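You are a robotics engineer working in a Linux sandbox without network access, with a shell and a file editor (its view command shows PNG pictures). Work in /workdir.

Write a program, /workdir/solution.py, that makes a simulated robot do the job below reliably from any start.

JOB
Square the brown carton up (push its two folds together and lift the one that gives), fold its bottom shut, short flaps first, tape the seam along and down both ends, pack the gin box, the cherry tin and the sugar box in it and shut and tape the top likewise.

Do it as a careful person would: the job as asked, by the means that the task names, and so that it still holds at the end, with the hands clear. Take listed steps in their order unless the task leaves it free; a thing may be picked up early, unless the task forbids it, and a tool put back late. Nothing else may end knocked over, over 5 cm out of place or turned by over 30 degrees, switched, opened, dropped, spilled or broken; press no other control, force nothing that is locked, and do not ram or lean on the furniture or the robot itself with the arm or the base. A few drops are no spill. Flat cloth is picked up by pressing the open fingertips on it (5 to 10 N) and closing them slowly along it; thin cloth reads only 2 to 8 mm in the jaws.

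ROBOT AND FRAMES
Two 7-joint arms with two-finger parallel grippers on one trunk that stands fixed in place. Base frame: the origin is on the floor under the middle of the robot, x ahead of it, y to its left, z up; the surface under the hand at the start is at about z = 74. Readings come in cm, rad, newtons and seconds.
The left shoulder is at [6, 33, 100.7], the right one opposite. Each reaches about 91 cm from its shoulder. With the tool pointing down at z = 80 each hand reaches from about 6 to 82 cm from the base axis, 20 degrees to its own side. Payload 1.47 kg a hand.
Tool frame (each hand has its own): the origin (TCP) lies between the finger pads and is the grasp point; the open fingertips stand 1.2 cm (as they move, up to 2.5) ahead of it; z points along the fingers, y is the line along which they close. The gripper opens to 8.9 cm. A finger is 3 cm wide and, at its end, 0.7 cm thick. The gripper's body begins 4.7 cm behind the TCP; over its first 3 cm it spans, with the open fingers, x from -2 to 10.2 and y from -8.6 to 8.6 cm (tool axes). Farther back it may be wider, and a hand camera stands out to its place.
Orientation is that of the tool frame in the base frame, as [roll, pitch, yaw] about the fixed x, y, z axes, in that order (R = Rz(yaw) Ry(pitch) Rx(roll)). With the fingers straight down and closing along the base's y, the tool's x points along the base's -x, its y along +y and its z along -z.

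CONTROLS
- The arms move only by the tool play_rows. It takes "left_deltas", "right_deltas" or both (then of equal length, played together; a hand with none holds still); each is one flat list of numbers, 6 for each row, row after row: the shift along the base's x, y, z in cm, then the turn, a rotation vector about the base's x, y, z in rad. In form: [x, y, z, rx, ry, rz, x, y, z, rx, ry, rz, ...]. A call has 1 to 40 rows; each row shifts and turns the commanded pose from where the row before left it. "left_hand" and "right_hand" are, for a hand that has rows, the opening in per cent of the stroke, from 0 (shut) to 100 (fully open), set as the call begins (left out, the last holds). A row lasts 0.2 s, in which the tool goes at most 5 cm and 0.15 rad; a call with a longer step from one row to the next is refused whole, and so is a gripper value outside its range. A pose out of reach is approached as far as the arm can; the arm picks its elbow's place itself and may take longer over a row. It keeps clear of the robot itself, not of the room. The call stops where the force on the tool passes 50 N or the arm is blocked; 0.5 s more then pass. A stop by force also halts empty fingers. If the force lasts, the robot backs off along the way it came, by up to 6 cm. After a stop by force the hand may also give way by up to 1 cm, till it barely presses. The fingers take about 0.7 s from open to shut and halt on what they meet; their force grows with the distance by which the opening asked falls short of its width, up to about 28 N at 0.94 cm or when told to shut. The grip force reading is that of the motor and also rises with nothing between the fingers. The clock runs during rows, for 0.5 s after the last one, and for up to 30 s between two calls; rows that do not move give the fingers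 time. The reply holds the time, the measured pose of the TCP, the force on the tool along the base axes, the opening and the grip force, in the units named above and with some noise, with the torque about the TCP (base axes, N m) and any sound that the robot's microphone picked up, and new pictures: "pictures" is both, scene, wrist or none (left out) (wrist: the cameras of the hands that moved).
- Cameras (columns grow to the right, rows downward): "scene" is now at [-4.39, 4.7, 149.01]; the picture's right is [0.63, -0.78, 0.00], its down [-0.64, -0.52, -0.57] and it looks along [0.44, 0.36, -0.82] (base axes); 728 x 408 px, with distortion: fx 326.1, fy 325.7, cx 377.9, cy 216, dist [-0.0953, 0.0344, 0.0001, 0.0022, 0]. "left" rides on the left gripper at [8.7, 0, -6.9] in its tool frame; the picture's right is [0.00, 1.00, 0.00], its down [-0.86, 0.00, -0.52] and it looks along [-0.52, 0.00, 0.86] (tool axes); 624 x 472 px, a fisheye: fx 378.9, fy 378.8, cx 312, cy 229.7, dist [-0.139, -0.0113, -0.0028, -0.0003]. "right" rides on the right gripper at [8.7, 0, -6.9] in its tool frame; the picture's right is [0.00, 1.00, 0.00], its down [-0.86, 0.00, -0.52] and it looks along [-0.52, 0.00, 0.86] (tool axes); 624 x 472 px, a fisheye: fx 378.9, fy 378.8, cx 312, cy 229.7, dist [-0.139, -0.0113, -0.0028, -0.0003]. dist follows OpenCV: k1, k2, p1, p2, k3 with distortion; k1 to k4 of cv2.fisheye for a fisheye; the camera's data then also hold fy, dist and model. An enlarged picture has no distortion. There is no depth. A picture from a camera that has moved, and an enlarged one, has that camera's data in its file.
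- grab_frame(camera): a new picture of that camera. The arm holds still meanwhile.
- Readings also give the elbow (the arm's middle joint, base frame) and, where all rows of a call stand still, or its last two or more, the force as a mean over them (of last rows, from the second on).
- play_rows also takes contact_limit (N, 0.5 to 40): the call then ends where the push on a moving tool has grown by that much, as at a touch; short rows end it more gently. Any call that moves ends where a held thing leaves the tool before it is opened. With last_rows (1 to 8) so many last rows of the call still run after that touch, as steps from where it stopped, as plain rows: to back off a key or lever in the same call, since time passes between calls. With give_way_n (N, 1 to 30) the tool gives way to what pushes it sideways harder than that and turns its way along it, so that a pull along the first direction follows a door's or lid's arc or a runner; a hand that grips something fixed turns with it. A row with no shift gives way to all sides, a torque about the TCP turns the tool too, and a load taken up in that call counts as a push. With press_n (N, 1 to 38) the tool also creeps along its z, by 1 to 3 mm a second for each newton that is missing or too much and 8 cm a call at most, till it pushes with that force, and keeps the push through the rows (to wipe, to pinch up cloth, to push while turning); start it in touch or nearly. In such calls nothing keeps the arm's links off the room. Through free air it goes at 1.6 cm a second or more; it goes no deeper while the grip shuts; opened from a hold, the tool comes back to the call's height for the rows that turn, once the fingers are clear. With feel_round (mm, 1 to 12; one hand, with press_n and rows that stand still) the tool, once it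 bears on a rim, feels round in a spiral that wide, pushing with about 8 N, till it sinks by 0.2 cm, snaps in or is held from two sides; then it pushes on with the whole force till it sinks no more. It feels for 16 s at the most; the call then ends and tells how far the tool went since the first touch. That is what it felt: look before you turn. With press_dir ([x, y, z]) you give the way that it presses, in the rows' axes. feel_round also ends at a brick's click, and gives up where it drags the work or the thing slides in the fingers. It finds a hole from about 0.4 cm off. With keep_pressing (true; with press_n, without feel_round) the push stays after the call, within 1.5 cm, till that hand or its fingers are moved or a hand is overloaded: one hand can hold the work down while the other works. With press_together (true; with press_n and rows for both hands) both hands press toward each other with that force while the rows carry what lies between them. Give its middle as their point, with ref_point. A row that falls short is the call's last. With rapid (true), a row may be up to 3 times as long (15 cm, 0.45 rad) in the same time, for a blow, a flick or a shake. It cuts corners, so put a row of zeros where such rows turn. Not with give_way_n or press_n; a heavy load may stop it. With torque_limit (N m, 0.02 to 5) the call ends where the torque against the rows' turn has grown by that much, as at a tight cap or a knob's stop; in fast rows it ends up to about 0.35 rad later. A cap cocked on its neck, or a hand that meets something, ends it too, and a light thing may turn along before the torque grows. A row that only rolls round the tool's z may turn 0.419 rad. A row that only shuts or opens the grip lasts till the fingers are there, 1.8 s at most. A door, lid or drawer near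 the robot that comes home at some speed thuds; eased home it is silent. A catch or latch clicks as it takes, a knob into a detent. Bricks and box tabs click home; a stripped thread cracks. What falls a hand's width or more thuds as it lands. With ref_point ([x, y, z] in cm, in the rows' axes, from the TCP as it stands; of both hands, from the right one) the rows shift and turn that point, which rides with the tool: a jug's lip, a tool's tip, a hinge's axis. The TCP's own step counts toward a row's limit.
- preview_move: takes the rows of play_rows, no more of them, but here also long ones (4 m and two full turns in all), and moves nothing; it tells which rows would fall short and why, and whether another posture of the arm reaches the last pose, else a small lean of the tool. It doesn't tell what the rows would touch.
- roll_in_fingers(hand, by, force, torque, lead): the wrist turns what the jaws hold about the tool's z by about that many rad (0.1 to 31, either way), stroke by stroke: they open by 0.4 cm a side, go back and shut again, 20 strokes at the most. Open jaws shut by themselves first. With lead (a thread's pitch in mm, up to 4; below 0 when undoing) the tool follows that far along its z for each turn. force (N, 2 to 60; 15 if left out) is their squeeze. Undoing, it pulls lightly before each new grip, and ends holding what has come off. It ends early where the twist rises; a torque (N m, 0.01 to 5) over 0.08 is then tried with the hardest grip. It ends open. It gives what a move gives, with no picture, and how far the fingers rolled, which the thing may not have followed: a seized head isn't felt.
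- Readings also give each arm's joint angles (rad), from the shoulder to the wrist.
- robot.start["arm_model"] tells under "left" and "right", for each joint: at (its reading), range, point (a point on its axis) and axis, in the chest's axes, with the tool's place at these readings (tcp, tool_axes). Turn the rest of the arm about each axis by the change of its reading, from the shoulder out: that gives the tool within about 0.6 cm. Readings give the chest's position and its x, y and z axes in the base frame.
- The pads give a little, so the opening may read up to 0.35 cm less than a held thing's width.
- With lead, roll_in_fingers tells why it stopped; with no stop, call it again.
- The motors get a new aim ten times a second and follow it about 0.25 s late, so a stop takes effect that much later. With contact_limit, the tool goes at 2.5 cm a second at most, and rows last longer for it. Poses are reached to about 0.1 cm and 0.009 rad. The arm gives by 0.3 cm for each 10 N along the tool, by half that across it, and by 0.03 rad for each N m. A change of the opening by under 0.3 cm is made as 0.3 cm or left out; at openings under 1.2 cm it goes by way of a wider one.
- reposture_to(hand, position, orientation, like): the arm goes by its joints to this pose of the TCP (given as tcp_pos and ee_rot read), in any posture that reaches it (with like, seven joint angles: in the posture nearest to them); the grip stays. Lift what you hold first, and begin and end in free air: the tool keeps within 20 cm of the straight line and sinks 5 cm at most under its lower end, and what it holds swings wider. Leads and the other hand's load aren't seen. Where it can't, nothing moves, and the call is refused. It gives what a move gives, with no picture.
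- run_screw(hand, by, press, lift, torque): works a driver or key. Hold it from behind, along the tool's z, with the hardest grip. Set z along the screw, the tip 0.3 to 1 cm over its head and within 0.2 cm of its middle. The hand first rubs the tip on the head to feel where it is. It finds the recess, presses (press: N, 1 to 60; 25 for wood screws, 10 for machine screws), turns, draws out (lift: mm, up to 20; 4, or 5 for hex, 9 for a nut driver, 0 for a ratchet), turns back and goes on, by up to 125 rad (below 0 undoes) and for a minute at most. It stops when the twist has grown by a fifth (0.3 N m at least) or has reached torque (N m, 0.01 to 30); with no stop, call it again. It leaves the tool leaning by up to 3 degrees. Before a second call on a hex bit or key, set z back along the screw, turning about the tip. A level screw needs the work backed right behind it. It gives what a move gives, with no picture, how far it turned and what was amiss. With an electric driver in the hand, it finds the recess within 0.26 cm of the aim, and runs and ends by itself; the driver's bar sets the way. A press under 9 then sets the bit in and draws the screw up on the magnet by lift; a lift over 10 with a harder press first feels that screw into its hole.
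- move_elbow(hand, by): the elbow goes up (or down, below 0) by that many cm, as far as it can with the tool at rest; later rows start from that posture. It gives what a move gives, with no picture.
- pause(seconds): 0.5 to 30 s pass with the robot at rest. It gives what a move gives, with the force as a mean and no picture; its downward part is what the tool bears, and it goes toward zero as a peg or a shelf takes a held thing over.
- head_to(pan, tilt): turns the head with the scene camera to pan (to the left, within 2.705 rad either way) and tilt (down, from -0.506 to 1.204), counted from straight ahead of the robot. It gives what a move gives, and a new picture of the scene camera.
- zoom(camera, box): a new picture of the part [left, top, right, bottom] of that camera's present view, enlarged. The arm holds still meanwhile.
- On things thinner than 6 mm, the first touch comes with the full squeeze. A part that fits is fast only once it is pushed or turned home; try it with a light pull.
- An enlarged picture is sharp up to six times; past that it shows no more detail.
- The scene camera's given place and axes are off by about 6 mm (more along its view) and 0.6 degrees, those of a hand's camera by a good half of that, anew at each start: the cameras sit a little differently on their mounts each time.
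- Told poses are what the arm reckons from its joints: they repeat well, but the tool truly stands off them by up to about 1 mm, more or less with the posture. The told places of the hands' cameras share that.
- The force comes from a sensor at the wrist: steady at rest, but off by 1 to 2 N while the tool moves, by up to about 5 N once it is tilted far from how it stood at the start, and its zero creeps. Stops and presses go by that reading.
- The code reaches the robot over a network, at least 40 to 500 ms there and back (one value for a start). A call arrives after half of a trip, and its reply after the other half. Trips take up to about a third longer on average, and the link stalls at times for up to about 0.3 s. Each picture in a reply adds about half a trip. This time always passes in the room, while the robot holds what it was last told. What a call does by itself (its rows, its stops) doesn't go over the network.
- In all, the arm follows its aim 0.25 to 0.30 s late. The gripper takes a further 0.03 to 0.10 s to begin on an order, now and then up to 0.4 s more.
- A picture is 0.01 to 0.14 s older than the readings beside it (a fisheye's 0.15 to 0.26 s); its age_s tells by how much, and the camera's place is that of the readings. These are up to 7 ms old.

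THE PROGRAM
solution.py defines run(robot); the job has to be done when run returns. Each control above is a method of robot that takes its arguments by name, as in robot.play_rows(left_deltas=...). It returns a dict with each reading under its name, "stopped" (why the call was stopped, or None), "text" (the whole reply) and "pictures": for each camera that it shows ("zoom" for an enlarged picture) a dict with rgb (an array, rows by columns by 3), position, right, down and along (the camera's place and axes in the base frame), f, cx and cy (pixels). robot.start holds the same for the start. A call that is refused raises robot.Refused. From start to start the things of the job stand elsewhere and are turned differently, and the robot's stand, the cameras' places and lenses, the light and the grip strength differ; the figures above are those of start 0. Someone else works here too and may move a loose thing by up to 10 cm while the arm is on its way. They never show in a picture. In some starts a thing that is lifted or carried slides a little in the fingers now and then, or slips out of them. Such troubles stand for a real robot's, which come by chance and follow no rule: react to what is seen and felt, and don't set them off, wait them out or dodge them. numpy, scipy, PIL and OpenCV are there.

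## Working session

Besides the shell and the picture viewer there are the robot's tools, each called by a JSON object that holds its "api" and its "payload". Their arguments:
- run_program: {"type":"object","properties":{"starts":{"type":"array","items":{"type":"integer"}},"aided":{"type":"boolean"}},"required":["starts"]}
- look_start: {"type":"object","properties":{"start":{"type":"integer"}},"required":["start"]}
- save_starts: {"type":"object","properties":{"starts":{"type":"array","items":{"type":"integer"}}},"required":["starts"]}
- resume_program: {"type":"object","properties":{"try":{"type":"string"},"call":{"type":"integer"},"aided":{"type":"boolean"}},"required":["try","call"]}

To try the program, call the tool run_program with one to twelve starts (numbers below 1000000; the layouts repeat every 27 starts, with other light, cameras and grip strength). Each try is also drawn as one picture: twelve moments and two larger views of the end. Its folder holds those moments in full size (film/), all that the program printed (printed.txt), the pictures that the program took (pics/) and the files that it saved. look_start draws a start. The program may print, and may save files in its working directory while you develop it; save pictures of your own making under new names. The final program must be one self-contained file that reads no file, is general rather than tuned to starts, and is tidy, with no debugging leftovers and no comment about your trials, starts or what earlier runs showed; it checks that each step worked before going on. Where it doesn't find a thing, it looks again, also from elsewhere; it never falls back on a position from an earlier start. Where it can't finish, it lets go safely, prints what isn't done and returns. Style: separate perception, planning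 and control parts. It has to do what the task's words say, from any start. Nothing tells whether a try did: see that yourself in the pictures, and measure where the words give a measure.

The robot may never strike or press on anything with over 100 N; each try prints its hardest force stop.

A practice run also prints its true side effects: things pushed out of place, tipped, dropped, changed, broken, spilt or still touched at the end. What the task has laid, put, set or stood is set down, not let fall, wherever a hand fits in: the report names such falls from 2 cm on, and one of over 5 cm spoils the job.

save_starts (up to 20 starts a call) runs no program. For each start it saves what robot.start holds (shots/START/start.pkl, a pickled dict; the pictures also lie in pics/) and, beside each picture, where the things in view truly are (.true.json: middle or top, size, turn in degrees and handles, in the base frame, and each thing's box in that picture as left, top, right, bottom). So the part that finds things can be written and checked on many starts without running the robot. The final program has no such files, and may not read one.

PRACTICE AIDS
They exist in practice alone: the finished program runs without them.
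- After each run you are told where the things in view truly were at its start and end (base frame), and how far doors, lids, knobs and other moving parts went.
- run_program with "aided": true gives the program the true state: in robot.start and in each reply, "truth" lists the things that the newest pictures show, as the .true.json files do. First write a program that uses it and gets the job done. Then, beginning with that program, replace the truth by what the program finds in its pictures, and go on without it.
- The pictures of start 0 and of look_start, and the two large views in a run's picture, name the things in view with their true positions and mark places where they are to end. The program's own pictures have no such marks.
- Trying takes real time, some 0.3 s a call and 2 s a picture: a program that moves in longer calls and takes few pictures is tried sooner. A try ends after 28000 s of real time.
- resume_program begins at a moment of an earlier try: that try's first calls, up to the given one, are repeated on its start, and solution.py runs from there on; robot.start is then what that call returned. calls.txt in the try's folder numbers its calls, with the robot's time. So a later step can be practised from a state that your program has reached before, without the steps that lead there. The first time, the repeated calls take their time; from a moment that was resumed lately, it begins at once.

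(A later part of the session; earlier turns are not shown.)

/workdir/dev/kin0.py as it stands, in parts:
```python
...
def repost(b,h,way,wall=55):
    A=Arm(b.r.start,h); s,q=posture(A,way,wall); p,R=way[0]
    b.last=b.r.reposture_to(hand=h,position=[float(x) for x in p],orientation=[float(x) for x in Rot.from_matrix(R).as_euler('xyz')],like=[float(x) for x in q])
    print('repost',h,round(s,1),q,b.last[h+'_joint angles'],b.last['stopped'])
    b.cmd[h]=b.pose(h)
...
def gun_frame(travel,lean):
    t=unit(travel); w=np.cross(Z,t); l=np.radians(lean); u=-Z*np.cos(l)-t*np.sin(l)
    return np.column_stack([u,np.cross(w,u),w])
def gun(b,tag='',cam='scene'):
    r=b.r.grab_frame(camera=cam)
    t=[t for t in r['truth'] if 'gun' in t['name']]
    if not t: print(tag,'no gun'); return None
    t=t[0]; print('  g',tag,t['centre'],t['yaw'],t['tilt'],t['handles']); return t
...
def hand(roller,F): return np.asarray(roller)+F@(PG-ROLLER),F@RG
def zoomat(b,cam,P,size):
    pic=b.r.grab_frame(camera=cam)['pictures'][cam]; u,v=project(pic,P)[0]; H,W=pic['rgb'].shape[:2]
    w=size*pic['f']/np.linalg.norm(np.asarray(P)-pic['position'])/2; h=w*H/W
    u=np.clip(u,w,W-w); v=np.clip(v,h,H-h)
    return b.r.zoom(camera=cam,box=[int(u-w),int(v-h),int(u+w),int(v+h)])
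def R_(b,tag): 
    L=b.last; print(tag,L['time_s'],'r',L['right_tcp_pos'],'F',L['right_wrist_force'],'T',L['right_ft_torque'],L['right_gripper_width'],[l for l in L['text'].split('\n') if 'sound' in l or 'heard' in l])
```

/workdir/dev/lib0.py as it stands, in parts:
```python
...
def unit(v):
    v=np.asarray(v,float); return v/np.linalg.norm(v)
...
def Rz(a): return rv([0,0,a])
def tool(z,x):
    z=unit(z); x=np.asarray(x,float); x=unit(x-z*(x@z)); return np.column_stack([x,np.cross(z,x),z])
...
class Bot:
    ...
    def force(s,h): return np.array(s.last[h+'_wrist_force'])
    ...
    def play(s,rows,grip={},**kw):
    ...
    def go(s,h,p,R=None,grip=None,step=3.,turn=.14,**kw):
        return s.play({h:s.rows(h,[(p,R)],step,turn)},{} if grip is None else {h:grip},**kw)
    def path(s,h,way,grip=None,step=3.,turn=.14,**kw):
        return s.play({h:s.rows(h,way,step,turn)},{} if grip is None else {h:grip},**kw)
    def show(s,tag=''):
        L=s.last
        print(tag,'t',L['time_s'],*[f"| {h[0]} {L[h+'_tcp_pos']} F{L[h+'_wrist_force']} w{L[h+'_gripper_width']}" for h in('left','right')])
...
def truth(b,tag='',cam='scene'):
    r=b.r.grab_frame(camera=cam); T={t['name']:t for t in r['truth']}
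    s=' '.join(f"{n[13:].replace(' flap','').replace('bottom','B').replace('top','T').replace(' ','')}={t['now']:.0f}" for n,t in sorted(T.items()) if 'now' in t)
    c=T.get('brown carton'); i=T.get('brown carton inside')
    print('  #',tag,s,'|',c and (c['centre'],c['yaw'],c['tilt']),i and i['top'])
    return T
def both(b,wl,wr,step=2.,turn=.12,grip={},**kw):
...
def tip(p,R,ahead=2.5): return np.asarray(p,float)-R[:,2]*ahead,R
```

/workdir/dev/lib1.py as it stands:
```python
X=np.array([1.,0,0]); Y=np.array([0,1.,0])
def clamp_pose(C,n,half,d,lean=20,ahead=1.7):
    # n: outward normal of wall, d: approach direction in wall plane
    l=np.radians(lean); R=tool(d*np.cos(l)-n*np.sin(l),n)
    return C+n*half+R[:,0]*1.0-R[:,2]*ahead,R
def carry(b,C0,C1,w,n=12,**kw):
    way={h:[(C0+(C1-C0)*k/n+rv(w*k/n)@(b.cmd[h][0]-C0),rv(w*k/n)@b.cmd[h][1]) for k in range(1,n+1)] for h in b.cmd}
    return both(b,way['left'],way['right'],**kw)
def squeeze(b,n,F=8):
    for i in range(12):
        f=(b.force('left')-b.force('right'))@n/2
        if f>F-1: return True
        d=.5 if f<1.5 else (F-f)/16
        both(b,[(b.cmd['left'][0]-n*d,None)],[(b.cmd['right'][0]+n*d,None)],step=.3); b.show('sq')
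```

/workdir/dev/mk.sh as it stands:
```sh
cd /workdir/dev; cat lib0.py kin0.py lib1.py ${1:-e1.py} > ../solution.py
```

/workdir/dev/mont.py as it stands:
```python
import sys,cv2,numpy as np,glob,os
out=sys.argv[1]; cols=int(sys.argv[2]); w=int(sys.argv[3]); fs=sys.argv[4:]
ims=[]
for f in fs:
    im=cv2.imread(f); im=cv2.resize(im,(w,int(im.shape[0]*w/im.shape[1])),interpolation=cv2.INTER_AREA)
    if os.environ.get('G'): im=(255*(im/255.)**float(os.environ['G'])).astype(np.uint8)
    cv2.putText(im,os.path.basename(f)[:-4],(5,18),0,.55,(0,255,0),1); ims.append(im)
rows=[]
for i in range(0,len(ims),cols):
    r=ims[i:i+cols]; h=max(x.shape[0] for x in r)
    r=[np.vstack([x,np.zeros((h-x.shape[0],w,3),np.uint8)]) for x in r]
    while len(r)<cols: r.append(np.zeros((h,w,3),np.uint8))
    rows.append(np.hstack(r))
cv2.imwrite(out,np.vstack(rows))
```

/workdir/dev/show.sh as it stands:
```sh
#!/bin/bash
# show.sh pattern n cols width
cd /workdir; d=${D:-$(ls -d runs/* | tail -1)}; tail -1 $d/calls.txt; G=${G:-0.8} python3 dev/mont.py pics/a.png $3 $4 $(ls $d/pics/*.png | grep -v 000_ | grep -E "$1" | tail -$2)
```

{"api": "resume_program", "payload": {"try": "runs/018_start20", "call": 96, "aided": true}}

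```text
start 20: the program ran to its end; ended at 154 s after 30 calls; force stops 0; side effects: pressed on wall light b with the arm or base; picture: runs/019_start20/film.png
truly, at the start (base frame, cm): brown carton middle [56.8, 16.0, 74.2], turned -90.0 degrees; gin box middle [68.8, 40.5, 75.7], turned -85.0 degrees; brown carton inside top [52.3, 16.0, 82.3], turned -90.0 degrees; cherry tin middle [59.5, 36.7, 76.0], turned -126.0 degrees; sugar box middle [41.7, 36.4, 75.7], turned 83.0 degrees; brown carton back wall middle [56.8, 0.0, 75.1], turned to 178.0 degrees (shut 90.0, open 0.0); brown carton back bottom flap middle [47.7, 0.0, 75.1], turned to 0.0 degrees (shut 90.0, open 0.0); brown carton back top flap middle [65.9, 0.0, 75.1], turned to 0.0 degrees (shut 90.0, open 0.0); red tape gun middle [61.7, -21.8, 76.9], turned -2.0 degrees; brown carton front bottom flap middle [47.7, 16.0, 74.2], turned to 0.0 degrees (shut 90.0, open 0.0); brown carton left wall middle [56.8, 20.0, 74.8], turned to 2.0 degrees (shut 90.0, open 0.0); brown carton left bottom flap middle [48.1, 20.0, 74.8], turned to 0.0 degrees (shut 90.0, open 0.0); brown carton front top flap middle [65.9, 16.0, 74.2], turned to 0.0 degrees (shut 90.0, open 0.0); brown carton left top flap middle [65.5, 20.0, 74.8], turned to 0.0 degrees (shut 90.0, open 0.0)
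truly, at the end (base frame, cm): brown carton middle [44.0, 11.6, 87.1], turned -92.0 degrees; gin box middle [68.8, 40.5, 75.7], turned -85.0 degrees; cherry tin middle [60.1, 37.4, 76.0], turned -124.0 degrees; sugar box middle [41.7, 36.4, 75.7], turned 83.0 degrees; brown carton front bottom flap middle [44.1, 11.6, 96.3], turned to 0.3 degrees (shut 90.0, open 0.0); brown carton back bottom flap middle [60.4, 10.4, 96.3], turned to 0.0 degrees (shut 90.0, open 0.0); brown carton left bottom flap middle [52.4, 19.2, 91.0], turned to 101.6 degrees (shut 90.0, open 0.0); brown carton right bottom flap middle [52.0, 2.9, 91.4], turned to 96.0 degrees (shut 90.0, open 0.0); brown carton left wall middle [52.7, 23.2, 87.1], turned to 87.9 degrees (shut 90.0, open 0.0); brown carton right wall middle [51.7, -1.2, 87.1], turned to 87.9 degrees (shut 90.0, open 0.0); brown carton back wall middle [60.4, 10.4, 87.1], turned to 92.1 degrees (shut 90.0, open 0.0); brown carton left top flap middle [52.7, 23.2, 78.4], turned to 0.0 degrees (shut 90.0, open 0.0); brown carton right top flap middle [51.7, -1.2, 78.4], turned to 0.0 degrees (shut 90.0, open 0.0); brown carton front top flap middle [44.1, 11.6, 78.0], turned to 0.4 degrees (shut 90.0, open 0.0); brown carton back top flap middle [60.3, 10.4, 78.0], turned to 0.3 degrees (shut 90.0, open 0.0); red tape gun middle [61.7, -21.8, 76.9], turned -2.0 degrees
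truly, parts that move: brown carton back wall turns from 90 (shut) to 0 (open) degrees: 178 at the start, 89.9 to 178 on the way, 92.1 at the end; brown carton back bottom flap turns from 90 (shut) to 0 (open) degrees: 0 at the start, 0 to 0 on the way, 0 at the end; brown carton back top flap turns from 90 (shut) to 0 (open) degrees: 0 at the start, 0 to 0.8 on the way, 0.3 at the end; brown carton front bottom flap turns from 90 (shut) to 0 (open) degrees: 0 at the start, 0 to 0.3 on the way, 0.3 at the end; brown carton left wall turns from 90 (shut) to 0 (open) degrees: 2 at the start, 2 to 90.1 on the way, 87.9 at the end; brown carton left bottom flap turns from 90 (shut) to 0 (open) degrees: 0 at the start, 0 to 171 on the way, 101.6 at the end; brown carton front top flap turns from 90 (shut) to 0 (open) degrees: 0 at the start, -0.2 to 0.4 on the way, 0.4 at the end; brown carton left top flap turns from 90 (shut) to 0 (open) degrees: 0 at the start, 0 to 0 on the way, 0 at the end
7, 93.49] F[-0.2, 0.3, 6.1] w0.0 | r [51.94, -2.69, 93.43] F[-0.3, -1.2, 5.2] w0.0
  #  backB=0 backT=1 backwall=91 frontB=0 frontT=-0 leftB=111 leftT=0 leftwall=89 rightB=108 rightT=0 rightwall=89 | ([43.9, 4.9, 87.1], -91.0, 90) [52.1, 4.7, 91.6]
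120 t 129.6 | l [52.22, 13.06, 91.91] F[-0.4, -1.5, 4.9] w0.0 | r [51.89, -3.15, 91.99] F[0.6, 0.8, 4.9] w0.0
  #  backB=0 backT=0 backwall=91 frontB=0 frontT=0 leftB=137 leftT=0 leftwall=89 rightB=129 rightT=0 rightwall=89 | ([43.9, 4.9, 87.1], -91.0, 90) [52.0, 4.7, 91.6]
135 t 131.1 | l [52.22, 13.95, 90.48] F[-0.2, -2.7, 3.3] w0.0 | r [51.8, -4.03, 90.59] F[0.9, 2.0, 3.5] w0.0
  #  backB=0 backT=0 backwall=91 frontB=0 frontT=0 leftB=159 leftT=0 leftwall=89 rightB=150 rightT=0 rightwall=89 | ([43.8, 4.9, 87.1], -91.0, 90) [52.0, 4.7, 91.6]
145 t 132.7 | l [52.2, 14.74, 89.69] F[-0.9, -3.3, 2.6] w0.0 | r [51.79, -4.73, 89.8] F[-0.3, 2.2, 3.0] w0.0
  #  backB=0 backT=0 backwall=91 frontB=0 frontT=0 leftB=171 leftT=0 leftwall=89 rightB=162 rightT=0 rightwall=89 | ([43.8, 4.9, 87.1], -91.0, 90) [52.0, 4.7, 91.6]
0 t 134.7 | l [52.05, 14.73, 91.93] F[-0.2, -3.3, -1.0] w0.0 | r [51.71, -4.78, 92.04] F[0.0, 2.6, -0.6] w0.0
  #  backB=0 backT=0 backwall=91 frontB=0 frontT=0 leftB=171 leftT=0 leftwall=89 rightB=161 rightT=0 rightwall=89 | ([43.7, 4.8, 89.3], -91.0, 90) [51.9, 4.6, 93.8]
1 t 136.7 | l [52.1, 14.74, 94.44] F[-0.7, -2.4, -1.2] w0.0 | r [51.68, -4.83, 94.51] F[0.1, 2.7, -0.3] w0.0
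  #  backB=0 backT=0 backwall=91 frontB=0 frontT=0 leftB=170 leftT=0 leftwall=89 rightB=162 rightT=0 rightwall=89 | ([43.7, 4.9, 91.7], -91.0, 90) [51.9, 4.7, 96.1]
2 t 138.7 | l [52.19, 15.07, 96.97] F[-0.1, 0.2, 0.2] w0.0 | r [51.74, -5.05, 97.02] F[0.1, -0.1, 0.0] w0.0
  #  backB=0 backT=0 backwall=92 frontB=0 frontT=0 leftB=103 leftT=0 leftwall=88 rightB=97 rightT=0 rightwall=88 | ([44.0, 11.6, 87.1], -92.0, 90) [52.2, 11.3, 91.6]
3 t 140.7 | l [52.14, 15.1, 99.42] F[-0.8, 0.0, 0.1] w0.0 | r [51.74, -5.08, 99.49] F[-0.2, 0.0, 0.2] w0.0
  #  backB=0 backT=0 backwall=92 frontB=0 frontT=0 leftB=102 leftT=0 leftwall=88 rightB=96 rightT=0 rightwall=88 | ([44.0, 11.6, 87.1], -92.0, 90) [52.2, 11.3, 91.6]
  #  backB=0 backT=0 backwall=92 frontB=0 frontT=0 leftB=102 leftT=0 leftwall=88 rightB=96 rightT=0 rightwall=88 | ([44.0, 11.6, 87.1], -92.0, 90) [52.2, 11.3, 91.6]
  #  backB=0 backT=0 backwall=92 frontB=0 frontT=0 leftB=102 leftT=0 leftwall=88 rightB=96 rightT=0 rightwall=88 | ([44.0, 11.6, 87.1], -92.0, 90) [52.2, 11.3, 91.6]
```

```bash
cd /workdir; cat runs/019_start20/printed.txt | cut -c1-420 | head -14
```

```text
  #  backB=0 backT=0 backwall=90 frontB=0 leftB=1 leftT=0 leftwall=90 rightB=1 rightT=0 rightwall=90 | ([43.8, 5.2, 87.1], -91.0, 90) [52.0, 5.0, 91.6]
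{'name': 'brown carton left bottom flap', 'centre': [52.3, 17.1, 95.9], 'handles': [[54.8, 16.9, 99.1]], 'moves': 'turns', 'axis': [1.0, -0.03, 0.0], 'pivot': [52.3, 17.2, 91.8], 'now': 1.4, 'shut_open': [90.0, 0.0]} {'name': 'brown carton back bottom flap', 'centre': [60.2, 4.8, 96.3], 'handles': [[60.1, 0.9, 99.5]], 'moves': 'turns', 'axis': [-0.02, -1.0, 0.0], 'pivot': [60.2, 4.8, 92.2], 'now': 0.0, 'shut_open': [
15 t 120.8 | l [52.28, 17.55, 100.12] F[-0.3, 4.8, 0.0] w0.0 | r [51.78, -7.55, 100.1] F[-0.2, -4.9, 0.1] w0.0
  #  backB=0 backT=0 backwall=91 frontB=0 frontT=0 leftB=15 leftT=0 leftwall=89 rightB=16 rightT=0 rightwall=89 | ([43.9, 5.2, 87.4], -91.0, 90) [52.0, 5.0, 91.9]
30 t 122.4 | l [52.28, 16.14, 99.53] F[-0.5, 5.1, -0.1] w0.0 | r [51.79, -6.05, 99.68] F[-0.2, -4.7, 0.4] w0.0
  #  backB=0 backT=0 backwall=91 frontB=0 frontT=0 leftB=26 leftT=0 leftwall=89 rightB=32 rightT=0 rightwall=89 | ([43.8, 4.9, 87.1], -91.0, 90) [52.0, 4.7, 91.6]
60 t 124.4 | l [52.26, 13.68, 97.65] F[-0.7, 4.0, 2.1] w0.0 | r [51.86, -3.7, 97.65] F[-0.4, -3.4, 2.2] w0.0
  #  backB=0 backT=1 backwall=91 frontB=0 frontT=0 leftB=56 leftT=0 leftwall=89 rightB=59 rightT=0 rightwall=89 | ([43.9, 4.9, 87.1], -91.0, 90) [52.0, 4.7, 91.6]
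90 t 126.4 | l [52.25, 12.56, 94.97] F[-1.0, 2.1, 6.7] w0.0 | r [51.92, -2.66, 94.92] F[-0.9, -3.2, 5.2] w0.0
  #  backB=0 backT=1 backwall=91 frontB=0 frontT=-0 leftB=83 leftT=0 leftwall=89 rightB=86 rightT=0 rightwall=89 | ([43.9, 4.9, 87.1], -91.0, 90) [52.1, 4.7, 91.6]
105 t 127.9 | l [52.27, 12.67, 93.49] F[-0.2, 0.3, 6.1] w0.0 | r [51.94, -2.69, 93.43] F[-0.3, -1.2, 5.2] w0.0
  #  backB=0 backT=1 backwall=91 frontB=0 frontT=-0 leftB=111 leftT=0 leftwall=89 rightB=108 rightT=0 rightwall=89 | ([43.9, 4.9, 87.1], -91.0, 90) [52.1, 4.7, 91.6]
120 t 129.6 | l [52.22, 13.06, 91.91] F[-0.4, -1.5, 4.9] w0.0 | r [51.89, -3.15, 91.99] F[0.6, 0.8, 4.9] w0.0
  #  backB=0 backT=0 backwall=91 frontB=0 frontT=0 leftB=137 leftT=0 leftwall=89 rightB=129 rightT=0 rightwall=89 | ([43.9, 4.9, 87.1], -91.0, 90) [52.0, 4.7, 91.6]
```

```bash
cd /workdir
sed -n '/^def run/,$p' runs/012_start20/solution.py;  sed -n '/^def run/,$p' runs/013_start20/solution.py; sed -n '/^def run/,$p' runs/014_start20/solution.py; tail -3 runs/019_start20/calls.txt; ls runs/01[234]_start20/pics | head -80
```

```text
def run(robot):
    b=Bot(robot)
    T={t['name']:t for t in robot.start['truth']}
    g=T['red tape gun']; H=np.array(g['handles'][0]); G=Rz(np.radians(g['yaw']))
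    robot.head_to(pan=0.0,tilt=0.9)
    P,R=H+G@PG,G@RG
    F=gun_frame([-1,0,0],20)
    way=[(P+Z*15,R),(P,R),(P+Z*15,R),hand([66,3,85],F),hand([66,3,76.5],F),hand([48,3,76.5],F)]
    repost(b,'right',way)
    b.go('right',P+Z*2,R,grip=55); b.go('right',P-Z*.3,R,contact_limit=4,step=.3); b.play({'right':[np.zeros(6)]*5},{'right':0}); b.show('grip')
    b.go('right',P+Z*2,R,step=.5);b.go('right',P+Z*15,R)
    RL=tool(-Z+[0,-.3,0],[0,-1,0])
    repost(b,'left',[tip([57,22,95],RL),tip([57,22,75],RL)],52)
    b.go('left',*tip([57,22,76.5],RL),grip=0); b.go('left',*tip([57,22,74],RL),contact_limit=8,step=.2);b.go('left',b.cmd['left'][0]-Z*.3); b.show('hold')
    b.go('right',*hand([66,3,78],F)); b.play({'right':[np.zeros(6)]*3}); R_(b,'pose'); gun(b)
    b.go('right',*hand([66,3,75],F),contact_limit=4,step=.2); R_(b,'touch')
    z=(b.cmd['right'][0]-hand([66,3,0],F)[0])[2]; print(z)
    b.go('right',*hand([66,3,z-.2],F)); R_(b,'press')
    for x in(65,64,62,60,57,54):
        b.go('right',*hand([x,3,z-.2],F),step=.5); R_(b,x)
    gun(b); zoomat(b,'scene',[58,3,77],30); robot.grab_frame(camera='left')
def run(robot):
    b=Bot(robot)
    b.go('left',b.cmd['left'][0]+Z*10)
    RL=tool(-Z+[0,-.45,0],[0,1,0])
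    repost(b,'left',[tip([57,20,88],RL),tip([57,20,75],RL)],52)
    b.go('left',*tip([57,20,77],RL),grip=100); b.go('left',*tip([57,20,72],RL),contact_limit=5,step=.2);b.go('left',b.cmd['left'][0]-Z*.2); b.show('hold')
    zoomat(b,'left',[57,3,78],24)
    b.cmd['right']=hand([54,3,76.66],gun_frame([-1,0,0],20))
    b.go('right',*hand([52,3,78.5],gun_frame([-1,0,0],20)),step=.5); R_(b,'up');zoomat(b,'left',[56,3,78],20)
    for l in(0,-15,-25,-35):
        b.go('right',*hand([52,3,78.5],gun_frame([-1,0,0],l)),turn=.05); R_(b,l);zoomat(b,'left',[56,3,78],20)
    b.go('right',*hand([49,3,79],gun_frame([-1,0,0],l)),step=.5); R_(b,'pull');zoomat(b,'left',[56,3,78],20)
    b.go('right',*hand([49,3,85],gun_frame([-1,0,0],l)),step=.5); R_(b,'pull');zoomat(b,'left',[56,3,78],24)
def run(robot):
    b=Bot(robot)
    for l,x0,d in((-30,54,.3),(0,60,.6),(40,64,.7),(65,66,.7)):
        F=gun_frame([-1,0,0],l)
        b.go('right',*hand([x0,3,80],F))
        b.go('right',*hand([x0,3,75],F),contact_limit=3,step=.2); R_(b,f'touch {l}')
        z=(b.cmd['right'][0]-hand([66,3,0],F)[0])[2]-d; print(z)
        b.go('right',*hand([x0,3,z],F)); robot.pause(seconds=2); R_(b,'press')
        b.go('right',*hand([x0-6,3,z],F),step=.3); R_(b,'roll')
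        b.go('right',*hand([x0-7,3,z+2],F),step=.3); R_(b,'up');zoomat(b,'left',[x0-4,3,77],20)
124 143.2 s grab_frame
125 154.0 s pause
126 154.2 s grab_frame
runs/012_start20/pics:
000_left.json
000_left.png
000_right.json
000_right.png
000_scene.json
000_scene.png
001_scene.json
001_scene.png
019_scene.json
019_scene.png
030_scene.json
030_scene.png
031_scene.json
031_scene.png
032_zoom.json
032_zoom.png
033_left.json
033_left.png

runs/013_start20/pics:
034_left.json
034_left.png
042_left.json
042_left.png
043_zoom.json
043_zoom.png
045_left.json
045_left.png
046_zoom.json
046_zoom.png
049_left.json
049_left.png
050_zoom.json
050_zoom.png
052_left.json
052_left.png
053_zoom.json
053_zoom.png
056_left.json
056_left.png
057_zoom.json
057_zoom.png
059_left.json
059_left.png
060_zoom.json
060_zoom.png
063_left.json
063_left.png
064_zoom.json
064_zoom.png
066_left.json
066_left.png
067_zoom.json
067_zoom.png

runs/014_start20/pics:
069_zoom.json
069_zoom.png
079_left.json
079_left.png
080_zoom.json
080_zoom.png
090_left.json
090_left.png
091_zoom.json
091_zoom.png
100_left.json
100_left.png
101_zoom.json
101_zoom.png
110_left.json
110_left.png
111_zoom.json
111_zoom.png
```

```bash
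cd /workdir/dev; cat >> lib1.py <<'E'
def box(b,tag=''):
    T=truth(b,tag)
    F=np.array(T['brown carton']['centre']); B=np.array(T['brown carton back wall']['centre'])
    L=np.array(T['brown carton left wall']['centre']); Rr=np.array(T['brown carton right wall']['centre'])
    return (F+B+L+Rr)/4,unit(L-Rr),T
def hold(b,h,n=3,grip=None): return b.play({h:[np.zeros(6)]*n},{} if grip is None else {h:grip})
E
cat > e1.py <<'E'
def run(robot):
    b=Bot(robot)
    C,n,T=box(b); a=np.cross(n,Z); a=unit(a*[1,1,0])
    b.go('left',[45,28,112],tool(-Z,Y))
    top=C[2]+13.1
    P=np.r_[(C-a*8.2)[:2],top-2.2]; R=tool(-Z,-n)
    w=np.arctan2(np.cross(-a,-Y)[2],-a@-Y); C1=np.array([52,5,C[2]])
    way=[(C+(C1-C)*k/6+Rz(w*k/6)@(P-C)+Z*.6,Rz(w*k/6)@R) for k in range(7)]
    repost(b,'right',[(P+Z*10,R)]+way)
    b.go('right',P,R,grip=50); hold(b,'right',4,0); b.show('pinch')
    b.path('right',way,step=1.5); b.show('turned'); truth(b)
    b.go('right',way[-1][0]-Z*.6); hold(b,'right',3,50); b.go('right',way[-1][0]+Z*8)
    C,n,T=box(b); n=unit(n*[1,1,0]); n=n*np.sign(n[0]); m=np.cross(Z,n); print(C,n)
    def P(s,deg,x,r=6.):
        f=np.radians(deg); H=C+m*s*8.2+Z*5.1+n*x
        d=Z*np.cos(f)-m*s*np.sin(f); o=Z*np.sin(f)+m*s*np.cos(f)
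        R=tool(-Z-m*s*.2,m*s)
        return tip(H+d*r+o*.2+m*s*1.4+Z*.25,R)
    repost(b,'left',[(P(1,-20,-7)[0]+Z*8,P(1,-20,-7)[1]),P(1,90,-7)],52)
    repost(b,'right',[(P(-1,-20,6)[0]+Z*8,P(-1,-20,6)[1]),P(-1,90,6)],52)
    both(b,[P(1,-20,-7)],[P(-1,-20,6)],grip={'left':0,'right':0})
    for deg in(0,15,30,60,80,90):
        both(b,[P(1,deg,-7)],[P(-1,deg,6)],step=.8); b.show(deg); truth(b)
    zoomat(b,'scene',C+Z*8,50)
E
./mk.sh
```

```text
(no output)
```

{"api": "resume_program", "payload": {"try": "runs/019_start20", "call": 124, "aided": true}}

```text
start 20: the program ran to its end; ended at 177 s after 28 calls; force stops 0; side effects: kit carton back bottom is still touched; kit carton front bottom is still touched; pressed on wall light b with the arm or base; picture: runs/020_start20/film.png
truly, at the start (base frame, cm): brown carton middle [56.8, 16.0, 74.2], turned -90.0 degrees; gin box middle [68.8, 40.5, 75.7], turned -85.0 degrees; brown carton inside top [52.3, 16.0, 82.3], turned -90.0 degrees; cherry tin middle [59.5, 36.7, 76.0], turned -126.0 degrees; sugar box middle [41.7, 36.4, 75.7], turned 83.0 degrees; brown carton back wall middle [56.8, 0.0, 75.1], turned to 178.0 degrees (shut 90.0, open 0.0); brown carton back bottom flap middle [47.7, 0.0, 75.1], turned to 0.0 degrees (shut 90.0, open 0.0); brown carton back top flap middle [65.9, 0.0, 75.1], turned to 0.0 degrees (shut 90.0, open 0.0); red tape gun middle [61.7, -21.8, 76.9], turned -2.0 degrees; brown carton front bottom flap middle [47.7, 16.0, 74.2], turned to 0.0 degrees (shut 90.0, open 0.0); brown carton left wall middle [56.8, 20.0, 74.8], turned to 2.0 degrees (shut 90.0, open 0.0); brown carton left bottom flap middle [48.1, 20.0, 74.8], turned to 0.0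 degrees (shut 90.0, open 0.0); brown carton front top flap middle [65.9, 16.0, 74.2], turned to 0.0 degrees (shut 90.0, open 0.0); brown carton left top flap middle [65.5, 20.0, 74.8], turned to 0.0 degrees (shut 90.0, open 0.0)
truly, at the end (base frame, cm): brown carton middle [53.2, -3.2, 87.1], turned 10.0 degrees; gin box middle [68.8, 40.5, 75.7], turned -85.0 degrees; brown carton inside top [51.8, 4.8, 91.6], turned 10.0 degrees; cherry tin middle [60.1, 37.4, 76.0], turned -124.0 degrees; sugar box middle [41.7, 36.4, 75.7], turned 83.0 degrees; brown carton front bottom flap middle [52.5, 0.7, 93.1], turned to 76.9 degrees (shut 90.0, open 0.0); brown carton back bottom flap middle [51.7, 9.1, 93.2], turned to 76.1 degrees (shut 90.0, open 0.0); brown carton right bottom flap middle [60.1, 6.4, 91.4], turned to 95.9 degrees (shut 90.0, open 0.0); brown carton left bottom flap middle [44.1, 3.4, 91.0], turned to 101.3 degrees (shut 90.0, open 0.0); brown carton back wall middle [51.1, 13.0, 87.1], turned to 92.4 degrees (shut 90.0, open 0.0); brown carton left wall middle [40.1, 2.9, 87.1], turned to 87.6 degrees (shut 90.0, open 0.0); brown carton right wall middle [64.1, 6.9, 87.1], turned to 87.6 degrees (shut 90.0, open 0.0); brown carton front top flap middle [53.2, -3.2, 78.0], turned to 0.4 degrees (shut 90.0, open 0.0); brown carton left top flap middle [40.1, 2.9, 78.4], turned to 0.0 degrees (shut 90.0, open 0.0); brown carton back top flap middle [51.1, 13.0, 78.0], turned to 0.2 degrees (shut 90.0, open 0.0); brown carton right top flap middle [64.1, 6.9, 78.4], turned to 0.0 degrees (shut 90.0, open 0.0)
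truly, parts that move: brown carton back wall turns from 90 (shut) to 0 (open) degrees: 178 at the start, 90.3 to 178 on the way, 92.4 at the end; brown carton back bottom flap turns from 90 (shut) to 0 (open) degrees: 0 at the start, 0 to 76.1 on the way, 76.1 at the end; brown carton back top flap turns from 90 (shut) to 0 (open) degrees: 0 at the start, 0 to 0.8 on the way, 0.2 at the end; brown carton front bottom flap turns from 90 (shut) to 0 (open) degrees: 0 at the start, -1.6 to 76.9 on the way, 76.9 at the end; brown carton left wall turns from 90 (shut) to 0 (open) degrees: 2 at the start, 2 to 89.7 on the way, 87.6 at the end; brown carton left bottom flap turns from 90 (shut) to 0 (open) degrees: 0 at the start, 0 to 171 on the way, 101.3 at the end; brown carton front top flap turns from 90 (shut) to 0 (open) degrees: 0 at the start, -0.2 to 0.4 on the way, 0.4 at the end; brown carton left top flap turns from 90 (shut) to 0 (open) degrees: 0 at the start, 0 to 0 on the way, 0 at the end
6, 1.555, 2.463] None
pinch t 151.0 | l [45.09, 28.0, 111.94] F[-0.5, 0.3, -0.3] w0.0 | r [44.02, 11.28, 97.97] F[0.1, -0.4, 0.1] w0.36
turned t 155.1 | l [45.09, 28.01, 111.94] F[-0.7, 0.4, -0.1] w0.0 | r [51.98, -3.24, 98.59] F[-0.3, -0.1, -0.5] w0.36
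  #  backB=0 backT=0 backwall=92 frontB=-2 frontT=0 leftB=101 leftT=0 leftwall=88 rightB=96 rightT=0 rightwall=88 | ([51.6, -3.4, 87.7], 0.0, 92) [51.6, 4.9, 91.9]
  #  backB=0 backT=0 backwall=92 frontB=0 frontT=0 leftB=101 leftT=0 leftwall=88 rightB=96 rightT=0 rightwall=88 | ([51.6, -3.3, 87.1], 0.0, 90) [51.7, 4.9, 91.6]
[51.97  4.9  87.1 ] [ 1.   -0.01 -0.  ]
repost left 19.6 [-0.1  -0.26  0.32  1.98  0.28  1.38  1.73] [-0.091, -0.258, 0.319, 1.981, 0.279, 1.374, 1.735] None
repost right 19.9 [ 0.39  0.29 -0.01  1.36  0.19  1.42  1.94] [0.447, 0.297, -0.08, 1.356, 0.208, 1.422, 1.929] None
0 t 167.5 | l [45.04, 15.24, 100.99] F[-0.5, 0.1, -0.1] w0.0 | r [57.87, -5.43, 100.92] F[0.1, -0.9, 0.2] w0.0
  #  backB=0 backT=0 backwall=92 frontB=0 frontT=0 leftB=101 leftT=0 leftwall=88 rightB=96 rightT=0 rightwall=88 | ([51.6, -3.3, 87.1], 0.0, 90) [51.7, 4.9, 91.6]
15 t 169.1 | l [45.01, 13.77, 100.83] F[-1.7, 3.0, 1.2] w0.0 | r [57.98, -4.04, 100.85] F[1.4, -3.5, 1.5] w0.0
  #  backB=6 backT=0 backwall=92 frontB=7 frontT=0 leftB=101 leftT=0 leftwall=88 rightB=96 rightT=0 rightwall=88 | ([52.6, -3.3, 87.1], 6.0, 90) [51.7, 4.8, 91.6]
30 t 170.8 | l [45.01, 12.45, 100.52] F[-2.9, 5.6, 3.9] w0.0 | r [58.11, -2.77, 100.55] F[2.3, -5.9, 3.7] w0.0
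  #  backB=15 backT=0 backwall=92 frontB=15 frontT=0 leftB=101 leftT=0 leftwall=88 rightB=96 rightT=0 rightwall=88 | ([53.1, -3.2, 87.1], 10.0, 90) [51.8, 4.8, 91.6]
60 t 172.7 | l [45.27, 10.09, 98.67] F[1.0, 2.8, 6.9] w0.0 | r [57.84, -0.13, 98.61] F[-1.4, -3.7, 6.4] w0.0
  #  backB=43 backT=0 backwall=92 frontB=46 frontT=0 leftB=101 leftT=0 leftwall=88 rightB=96 rightT=0 rightwall=88 | ([53.2, -3.2, 87.1], 10.0, 90) [51.8, 4.8, 91.6]
80 t 174.5 | l [45.3, 9.1, 96.78] F[1.1, 0.9, 7.2] w0.0 | r [57.86, 0.82, 96.81] F[-1.9, -1.6, 6.4] w0.0
  #  backB=64 backT=0 backwall=92 frontB=65 frontT=0 leftB=101 leftT=0 leftwall=88 rightB=96 rightT=0 rightwall=88 | ([53.2, -3.2, 87.1], 10.0, 90) [51.8, 4.8, 91.6]
90 t 176.0 | l [45.22, 8.89, 95.71] F[-0.2, -0.9, 6.7] w0.0 | r [57.85, 1.06, 95.71] F[0.2, 1.4, 6.4] w0.0
  #  backB=76 backT=0 backwall=92 frontB=77 frontT=0 leftB=101 leftT=0 leftwall=88 rightB=96 rightT=0 rightwall=88 | ([53.2, -3.2, 87.1], 10.0, 90) [51.8, 4.8, 91.6]
```

```bash
cd /workdir; cat runs/020_start20/printed.txt | cut -c1-220 | head -14;  dev/show.sh . 8 3 530
```

```text
  #  backB=0 backT=0 backwall=92 frontB=0 frontT=0 leftB=102 leftT=0 leftwall=88 rightB=96 rightT=0 rightwall=88 | ([44.0, 11.6, 87.1], -92.0, 90) [52.2, 11.3, 91.6]
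repost right 20.0 [ 0.89  0.41 -0.04  1.18  0.02  1.55  2.46] [0.899, 0.408, -0.051, 1.18, 0.016, 1.555, 2.463] None
pinch t 151.0 | l [45.09, 28.0, 111.94] F[-0.5, 0.3, -0.3] w0.0 | r [44.02, 11.28, 97.97] F[0.1, -0.4, 0.1] w0.36
turned t 155.1 | l [45.09, 28.01, 111.94] F[-0.7, 0.4, -0.1] w0.0 | r [51.98, -3.24, 98.59] F[-0.3, -0.1, -0.5] w0.36
  #  backB=0 backT=0 backwall=92 frontB=-2 frontT=0 leftB=101 leftT=0 leftwall=88 rightB=96 rightT=0 rightwall=88 | ([51.6, -3.4, 87.7], 0.0, 92) [51.6, 4.9, 91.9]
  #  backB=0 backT=0 backwall=92 frontB=0 frontT=0 leftB=101 leftT=0 leftwall=88 rightB=96 rightT=0 rightwall=88 | ([51.6, -3.3, 87.1], 0.0, 90) [51.7, 4.9, 91.6]
[51.97  4.9  87.1 ] [ 1.   -0.01 -0.  ]
repost left 19.6 [-0.1  -0.26  0.32  1.98  0.28  1.38  1.73] [-0.091, -0.258, 0.319, 1.981, 0.279, 1.374, 1.735] None
repost right 19.9 [ 0.39  0.29 -0.01  1.36  0.19  1.42  1.94] [0.447, 0.297, -0.08, 1.356, 0.208, 1.422, 1.929] None
0 t 167.5 | l [45.04, 15.24, 100.99] F[-0.5, 0.1, -0.1] w0.0 | r [57.87, -5.43, 100.92] F[0.1, -0.9, 0.2] w0.0
  #  backB=0 backT=0 backwall=92 frontB=0 frontT=0 leftB=101 leftT=0 leftwall=88 rightB=96 rightT=0 rightwall=88 | ([51.6, -3.3, 87.1], 0.0, 90) [51.7, 4.9, 91.6]
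15 t 169.1 | l [45.01, 13.77, 100.83] F[-1.7, 3.0, 1.2] w0.0 | r [57.98, -4.04, 100.85] F[1.4, -3.5, 1.5] w0.0
  #  backB=6 backT=0 backwall=92 frontB=7 frontT=0 leftB=101 leftT=0 leftwall=88 rightB=96 rightT=0 rightwall=88 | ([52.6, -3.3, 87.1], 6.0, 90) [51.7, 4.8, 91.6]
30 t 170.8 | l [45.01, 12.45, 100.52] F[-2.9, 5.6, 3.9] w0.0 | r [58.11, -2.77, 100.55] F[2.3, -5.9, 3.7] w0.0
152 177.0 s zoom
```

View /workdir/pics/a.png

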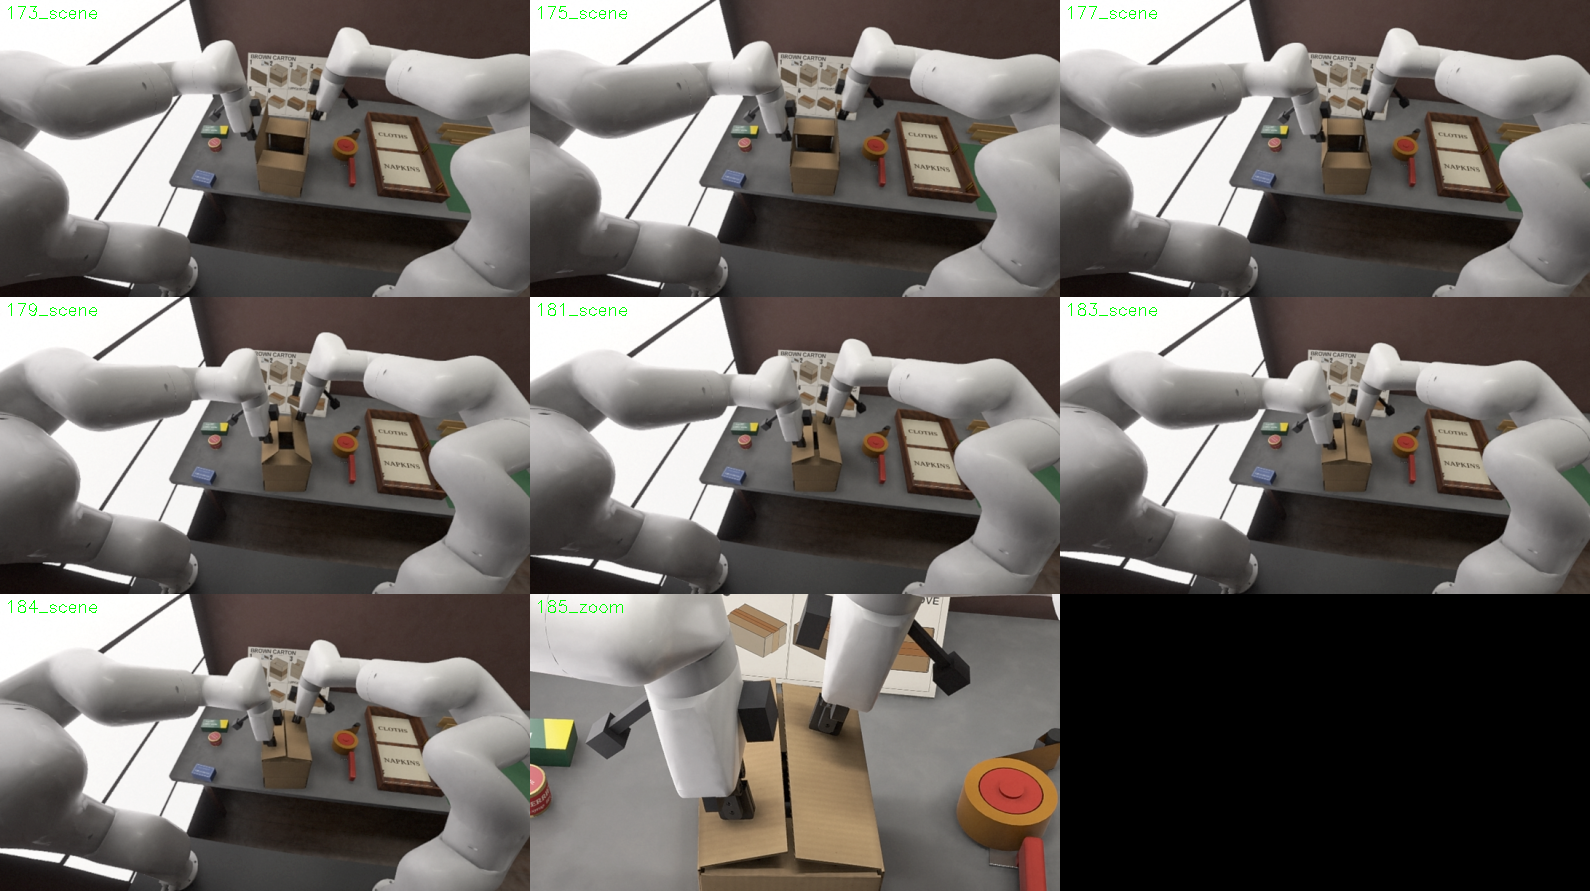

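```bash
cd /workdir/dev; cat > e1.py <<'E'
def run(robot):
    b=Bot(robot)
    C,n,T=box(b); n=unit(n*[1,1,0]); n=n*np.sign(n[0]); m=np.cross(Z,n); print(C,n)
    for k in range(4):
        both(b,[(b.cmd['left'][0]-Z*.35,None)],[(b.cmd['right'][0]-Z*.35,None)],step=.4); b.show(k); truth(b)
        if b.force('left')[2]>11: break
    p,R=b.cmd['left']; t=p+R[:,2]*2.5
    RL=tool(-Z-Y*.5,n)
    q=C-n*9; q[2]=t[2]+.15
    b.go('left',*tip(q,R),step=.7); b.show('slid'); truth(b)
    b.go('right',b.cmd['right'][0]+Z*6-m*3,step=1); b.show('off'); truth(b)
    zoomat(b,'scene',C+Z*8,50)
    g=T['red tape gun'] if 'red tape gun' in T else truth(b)['red tape gun']; H=np.array(g['handles'][0]); G=Rz(np.radians(g['yaw']))
    P,R=H+G@PG,G@RG
    far=C+n*14; near=C-n*14
    way=[(P+Z*20,R),(P,R),(P+Z*20,R),hand(far,gun_frame(-n,0)),hand(far+Z*7,gun_frame(-n,40)),hand(near+Z*7,gun_frame(-n,40)),hand(near,gun_frame(-n,50))]
    repost(b,'right',way)
    b.go('right',P+Z*2,R,grip=55); b.go('right',P-Z*.3,R,contact_limit=4,step=.3); hold(b,'right',5,0); b.show('grip')
    b.go('right',P+Z*2,R,step=.5);b.go('right',P+Z*25,R)
    b.go('right',*hand(far+n*2+Z*10,gun_frame(-n,5))); b.show('over'); gun(b)
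    zoomat(b,'scene',far+Z*12,40)
    b.go('right',*hand(far+n*1.5,gun_frame(-n,5)),step=1.5); R_(b,'down');
    b.go('right',*hand(far-n*2,gun_frame(-n,5)),step=.2,contact_limit=3); R_(b,'touch'); truth(b)
    print((b.cmd['right'][0]-hand(C,gun_frame(-n,5))[0])@n)
    zoomat(b,'scene',far+Z*8,40); robot.grab_frame(camera='right')
E
./mk.sh
```

```text
(no output)
```

{"api": "resume_program", "payload": {"try": "runs/020_start20", "call": 150, "aided": true}}

```text
start 20: the program crashed; ended at 186 s after 12 calls; force stops 0; side effects: kit carton back bottom is still touched; pressed on wall light b with the arm or base; picture: runs/021_start20/film.png
truly, at the start (base frame, cm): brown carton middle [56.8, 16.0, 74.2], turned -90.0 degrees; gin box middle [68.8, 40.5, 75.7], turned -85.0 degrees; brown carton inside top [52.3, 16.0, 82.3], turned -90.0 degrees; cherry tin middle [59.5, 36.7, 76.0], turned -126.0 degrees; sugar box middle [41.7, 36.4, 75.7], turned 83.0 degrees; brown carton back wall middle [56.8, 0.0, 75.1], turned to 178.0 degrees (shut 90.0, open 0.0); brown carton back bottom flap middle [47.7, 0.0, 75.1], turned to 0.0 degrees (shut 90.0, open 0.0); brown carton back top flap middle [65.9, 0.0, 75.1], turned to 0.0 degrees (shut 90.0, open 0.0); red tape gun middle [61.7, -21.8, 76.9], turned -2.0 degrees; brown carton front bottom flap middle [47.7, 16.0, 74.2], turned to 0.0 degrees (shut 90.0, open 0.0); brown carton left wall middle [56.8, 20.0, 74.8], turned to 2.0 degrees (shut 90.0, open 0.0); brown carton left bottom flap middle [48.1, 20.0, 74.8], turned to 0.0 degrees (shut 90.0, open 0.0); brown carton front top flap middle [65.9, 16.0, 74.2], turned to 0.0 degrees (shut 90.0, open 0.0); brown carton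 left top flap middle [65.5, 20.0, 74.8], turned to 0.0 degrees (shut 90.0, open 0.0)
truly, at the end (base frame, cm): brown carton middle [54.3, -5.1, 87.1], turned 23.0 degrees; gin box middle [68.8, 40.5, 75.7], turned -85.0 degrees; brown carton inside top [51.1, 2.4, 91.6], turned 23.0 degrees; cherry tin middle [60.1, 37.4, 76.0], turned -124.0 degrees; sugar box middle [41.7, 36.4, 75.7], turned 83.0 degrees; brown carton left bottom flap middle [43.7, -0.7, 91.0], turned to 101.3 degrees (shut 90.0, open 0.0); brown carton back bottom flap middle [49.8, 6.3, 92.5], turned to 85.9 degrees (shut 90.0, open 0.0); brown carton front bottom flap middle [53.1, -2.3, 94.9], turned to 47.8 degrees (shut 90.0, open 0.0); brown carton left wall middle [40.0, -2.2, 87.1], turned to 89.0 degrees (shut 90.0, open 0.0); brown carton back wall middle [48.2, 10.1, 87.1], turned to 91.0 degrees (shut 90.0, open 0.0); brown carton right bottom flap middle [58.7, 5.7, 91.4], turned to 95.9 degrees (shut 90.0, open 0.0); brown carton right wall middle [62.5, 7.2, 87.1], turned to 89.0 degrees (shut 90.0, open 0.0); brown carton left top flap middle [40.0, -2.2, 78.4], turned to 0.0 degrees (shut 90.0, open 0.0); brown carton back top flap middle [48.1, 10.3, 78.0], turned to -2.6 degrees (shut 90.0, open 0.0); brown carton front top flap middle [54.2, -4.9, 78.0], turned to 3.0 degrees (shut 90.0, open 0.0); brown carton right top flap middle [62.5, 7.2, 78.4], turned to 0.0 degrees (shut 90.0, open 0.0)
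truly, parts that move: brown carton back wall turns from 90 (shut) to 0 (open) degrees: 178 at the start, 90.4 to 178 on the way, 91 at the end; brown carton back bottom flap turns from 90 (shut) to 0 (open) degrees: 0 at the start, 0 to 85.9 on the way, 85.9 at the end; brown carton back top flap turns from 90 (shut) to 0 (open) degrees: 0 at the start, -2.6 to 0.3 on the way, -2.6 at the end; brown carton front bottom flap turns from 90 (shut) to 0 (open) degrees: 0 at the start, -1.6 to 85.5 on the way, 47.8 at the end; brown carton left wall turns from 90 (shut) to 0 (open) degrees: 2 at the start, 2 to 89.6 on the way, 89 at the end; brown carton left bottom flap turns from 90 (shut) to 0 (open) degrees: 0 at the start, 0 to 101.6 on the way, 101.3 at the end; brown carton front top flap turns from 90 (shut) to 0 (open) degrees: 0 at the start, 0 to 3 on the way, 3 at the end; brown carton left top flap turns from 90 (shut) to 0 (open) degrees: 0 at the start, 0 to 0 on the way, 0 at the end
  #  backB=76 backT=0 backwall=92 frontB=77 frontT=0 leftB=101 leftT=0 leftwall=88 rightB=96 rightT=0 rightwall=88 | ([53.2, -3.2, 87.1], 10.0, 90) [51.8, 4.8, 91.6]
[52.12  4.9  87.1 ] [ 0.99  0.16 -0.  ]
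0 t 177.8 | l [45.25, 8.81, 95.51] F[-0.4, -1.4, 8.9] w0.0 | r [57.84, 1.11, 95.57] F[-2.0, 0.5, 9.2] w0.0
  #  backB=78 backT=0 backwall=92 frontB=78 frontT=0 leftB=101 leftT=0 leftwall=88 rightB=96 rightT=0 rightwall=88 | ([53.2, -3.2, 87.1], 10.0, 90) [51.8, 4.8, 91.6]
1 t 179.2 | l [45.24, 8.8, 95.42] F[-1.8, -1.1, 13.3] w0.0 | r [57.83, 1.14, 95.48] F[-3.0, -0.3, 11.8] w0.0
  #  backB=80 backT=0 backwall=92 frontB=81 frontT=0 leftB=101 leftT=0 leftwall=88 rightB=96 rightT=0 rightwall=88 | ([53.2, -3.2, 87.1], 10.0, 90) [51.8, 4.8, 91.6]
slid t 182.0 | l [43.28, 4.24, 95.22] F[0.0, 5.3, 8.7] w0.0 | r [58.17, 0.56, 95.24] F[0.8, -5.1, 9.4] w0.0
  #  backB=86 backT=-2 backwall=90 frontB=86 frontT=3 leftB=101 leftT=0 leftwall=90 rightB=96 rightT=0 rightwall=90 | ([54.4, -4.9, 87.1], 22.0, 90) [51.3, 2.6, 91.6]
off t 184.6 | l [43.27, 4.09, 95.22] F[0.1, 2.3, 8.1] w0.0 | r [58.39, -2.25, 100.51] F[0.1, -0.3, 0.3] w0.0
  #  backB=86 backT=-3 backwall=91 frontB=48 frontT=3 leftB=101 leftT=0 leftwall=89 rightB=96 rightT=0 rightwall=89 | ([54.3, -5.1, 87.1], 23.0, 90) [51.1, 2.4, 91.6]
  #  backB=86 backT=-3 backwall=91 frontB=48 frontT=3 leftB=101 leftT=0 leftwall=89 rightB=96 rightT=0 rightwall=89 | ([54.3, -5.1, 87.1], 23.0, 90) [51.1, 2.4, 91.6]
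Traceback (most recent call last):
  File "solution.py", line 228, in run
    g=T['red tape gun'] if 'red tape gun' in T else truth(b)['red tape gun']; H=np.array(g['handles'][0]); G=Rz(np.radians(g['yaw']))
                                                    ~~~~~~~~^^^^^^^^^^^^^^^^
KeyError: 'red tape gun'
```

```bash
cd /workdir; cat runs/021_start20/printed.txt | cut -c1-220 | head -12;  dev/show.sh 'zoom|right' 4 2 800
```

```text
  #  backB=76 backT=0 backwall=92 frontB=77 frontT=0 leftB=101 leftT=0 leftwall=88 rightB=96 rightT=0 rightwall=88 | ([53.2, -3.2, 87.1], 10.0, 90) [51.8, 4.8, 91.6]
[52.12  4.9  87.1 ] [ 0.99  0.16 -0.  ]
0 t 177.8 | l [45.25, 8.81, 95.51] F[-0.4, -1.4, 8.9] w0.0 | r [57.84, 1.11, 95.57] F[-2.0, 0.5, 9.2] w0.0
  #  backB=78 backT=0 backwall=92 frontB=78 frontT=0 leftB=101 leftT=0 leftwall=88 rightB=96 rightT=0 rightwall=88 | ([53.2, -3.2, 87.1], 10.0, 90) [51.8, 4.8, 91.6]
1 t 179.2 | l [45.24, 8.8, 95.42] F[-1.8, -1.1, 13.3] w0.0 | r [57.83, 1.14, 95.48] F[-3.0, -0.3, 11.8] w0.0
  #  backB=80 backT=0 backwall=92 frontB=81 frontT=0 leftB=101 leftT=0 leftwall=88 rightB=96 rightT=0 rightwall=88 | ([53.2, -3.2, 87.1], 10.0, 90) [51.8, 4.8, 91.6]
slid t 182.0 | l [43.28, 4.24, 95.22] F[0.0, 5.3, 8.7] w0.0 | r [58.17, 0.56, 95.24] F[0.8, -5.1, 9.4] w0.0
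  #  backB=86 backT=-2 backwall=90 frontB=86 frontT=3 leftB=101 leftT=0 leftwall=90 rightB=96 rightT=0 rightwall=90 | ([54.4, -4.9, 87.1], 22.0, 90) [51.3, 2.6, 91.6]
off t 184.6 | l [43.27, 4.09, 95.22] F[0.1, 2.3, 8.1] w0.0 | r [58.39, -2.25, 100.51] F[0.1, -0.3, 0.3] w0.0
  #  backB=86 backT=-3 backwall=91 frontB=48 frontT=3 leftB=101 leftT=0 leftwall=89 rightB=96 rightT=0 rightwall=89 | ([54.3, -5.1, 87.1], 23.0, 90) [51.1, 2.4, 91.6]
  #  backB=86 backT=-3 backwall=91 frontB=48 frontT=3 leftB=101 leftT=0 leftwall=89 rightB=96 rightT=0 rightwall=89 | ([54.3, -5.1, 87.1], 23.0, 90) [51.1, 2.4, 91.6]
Traceback (most recent call last):
162 185.9 s grab_frame
```

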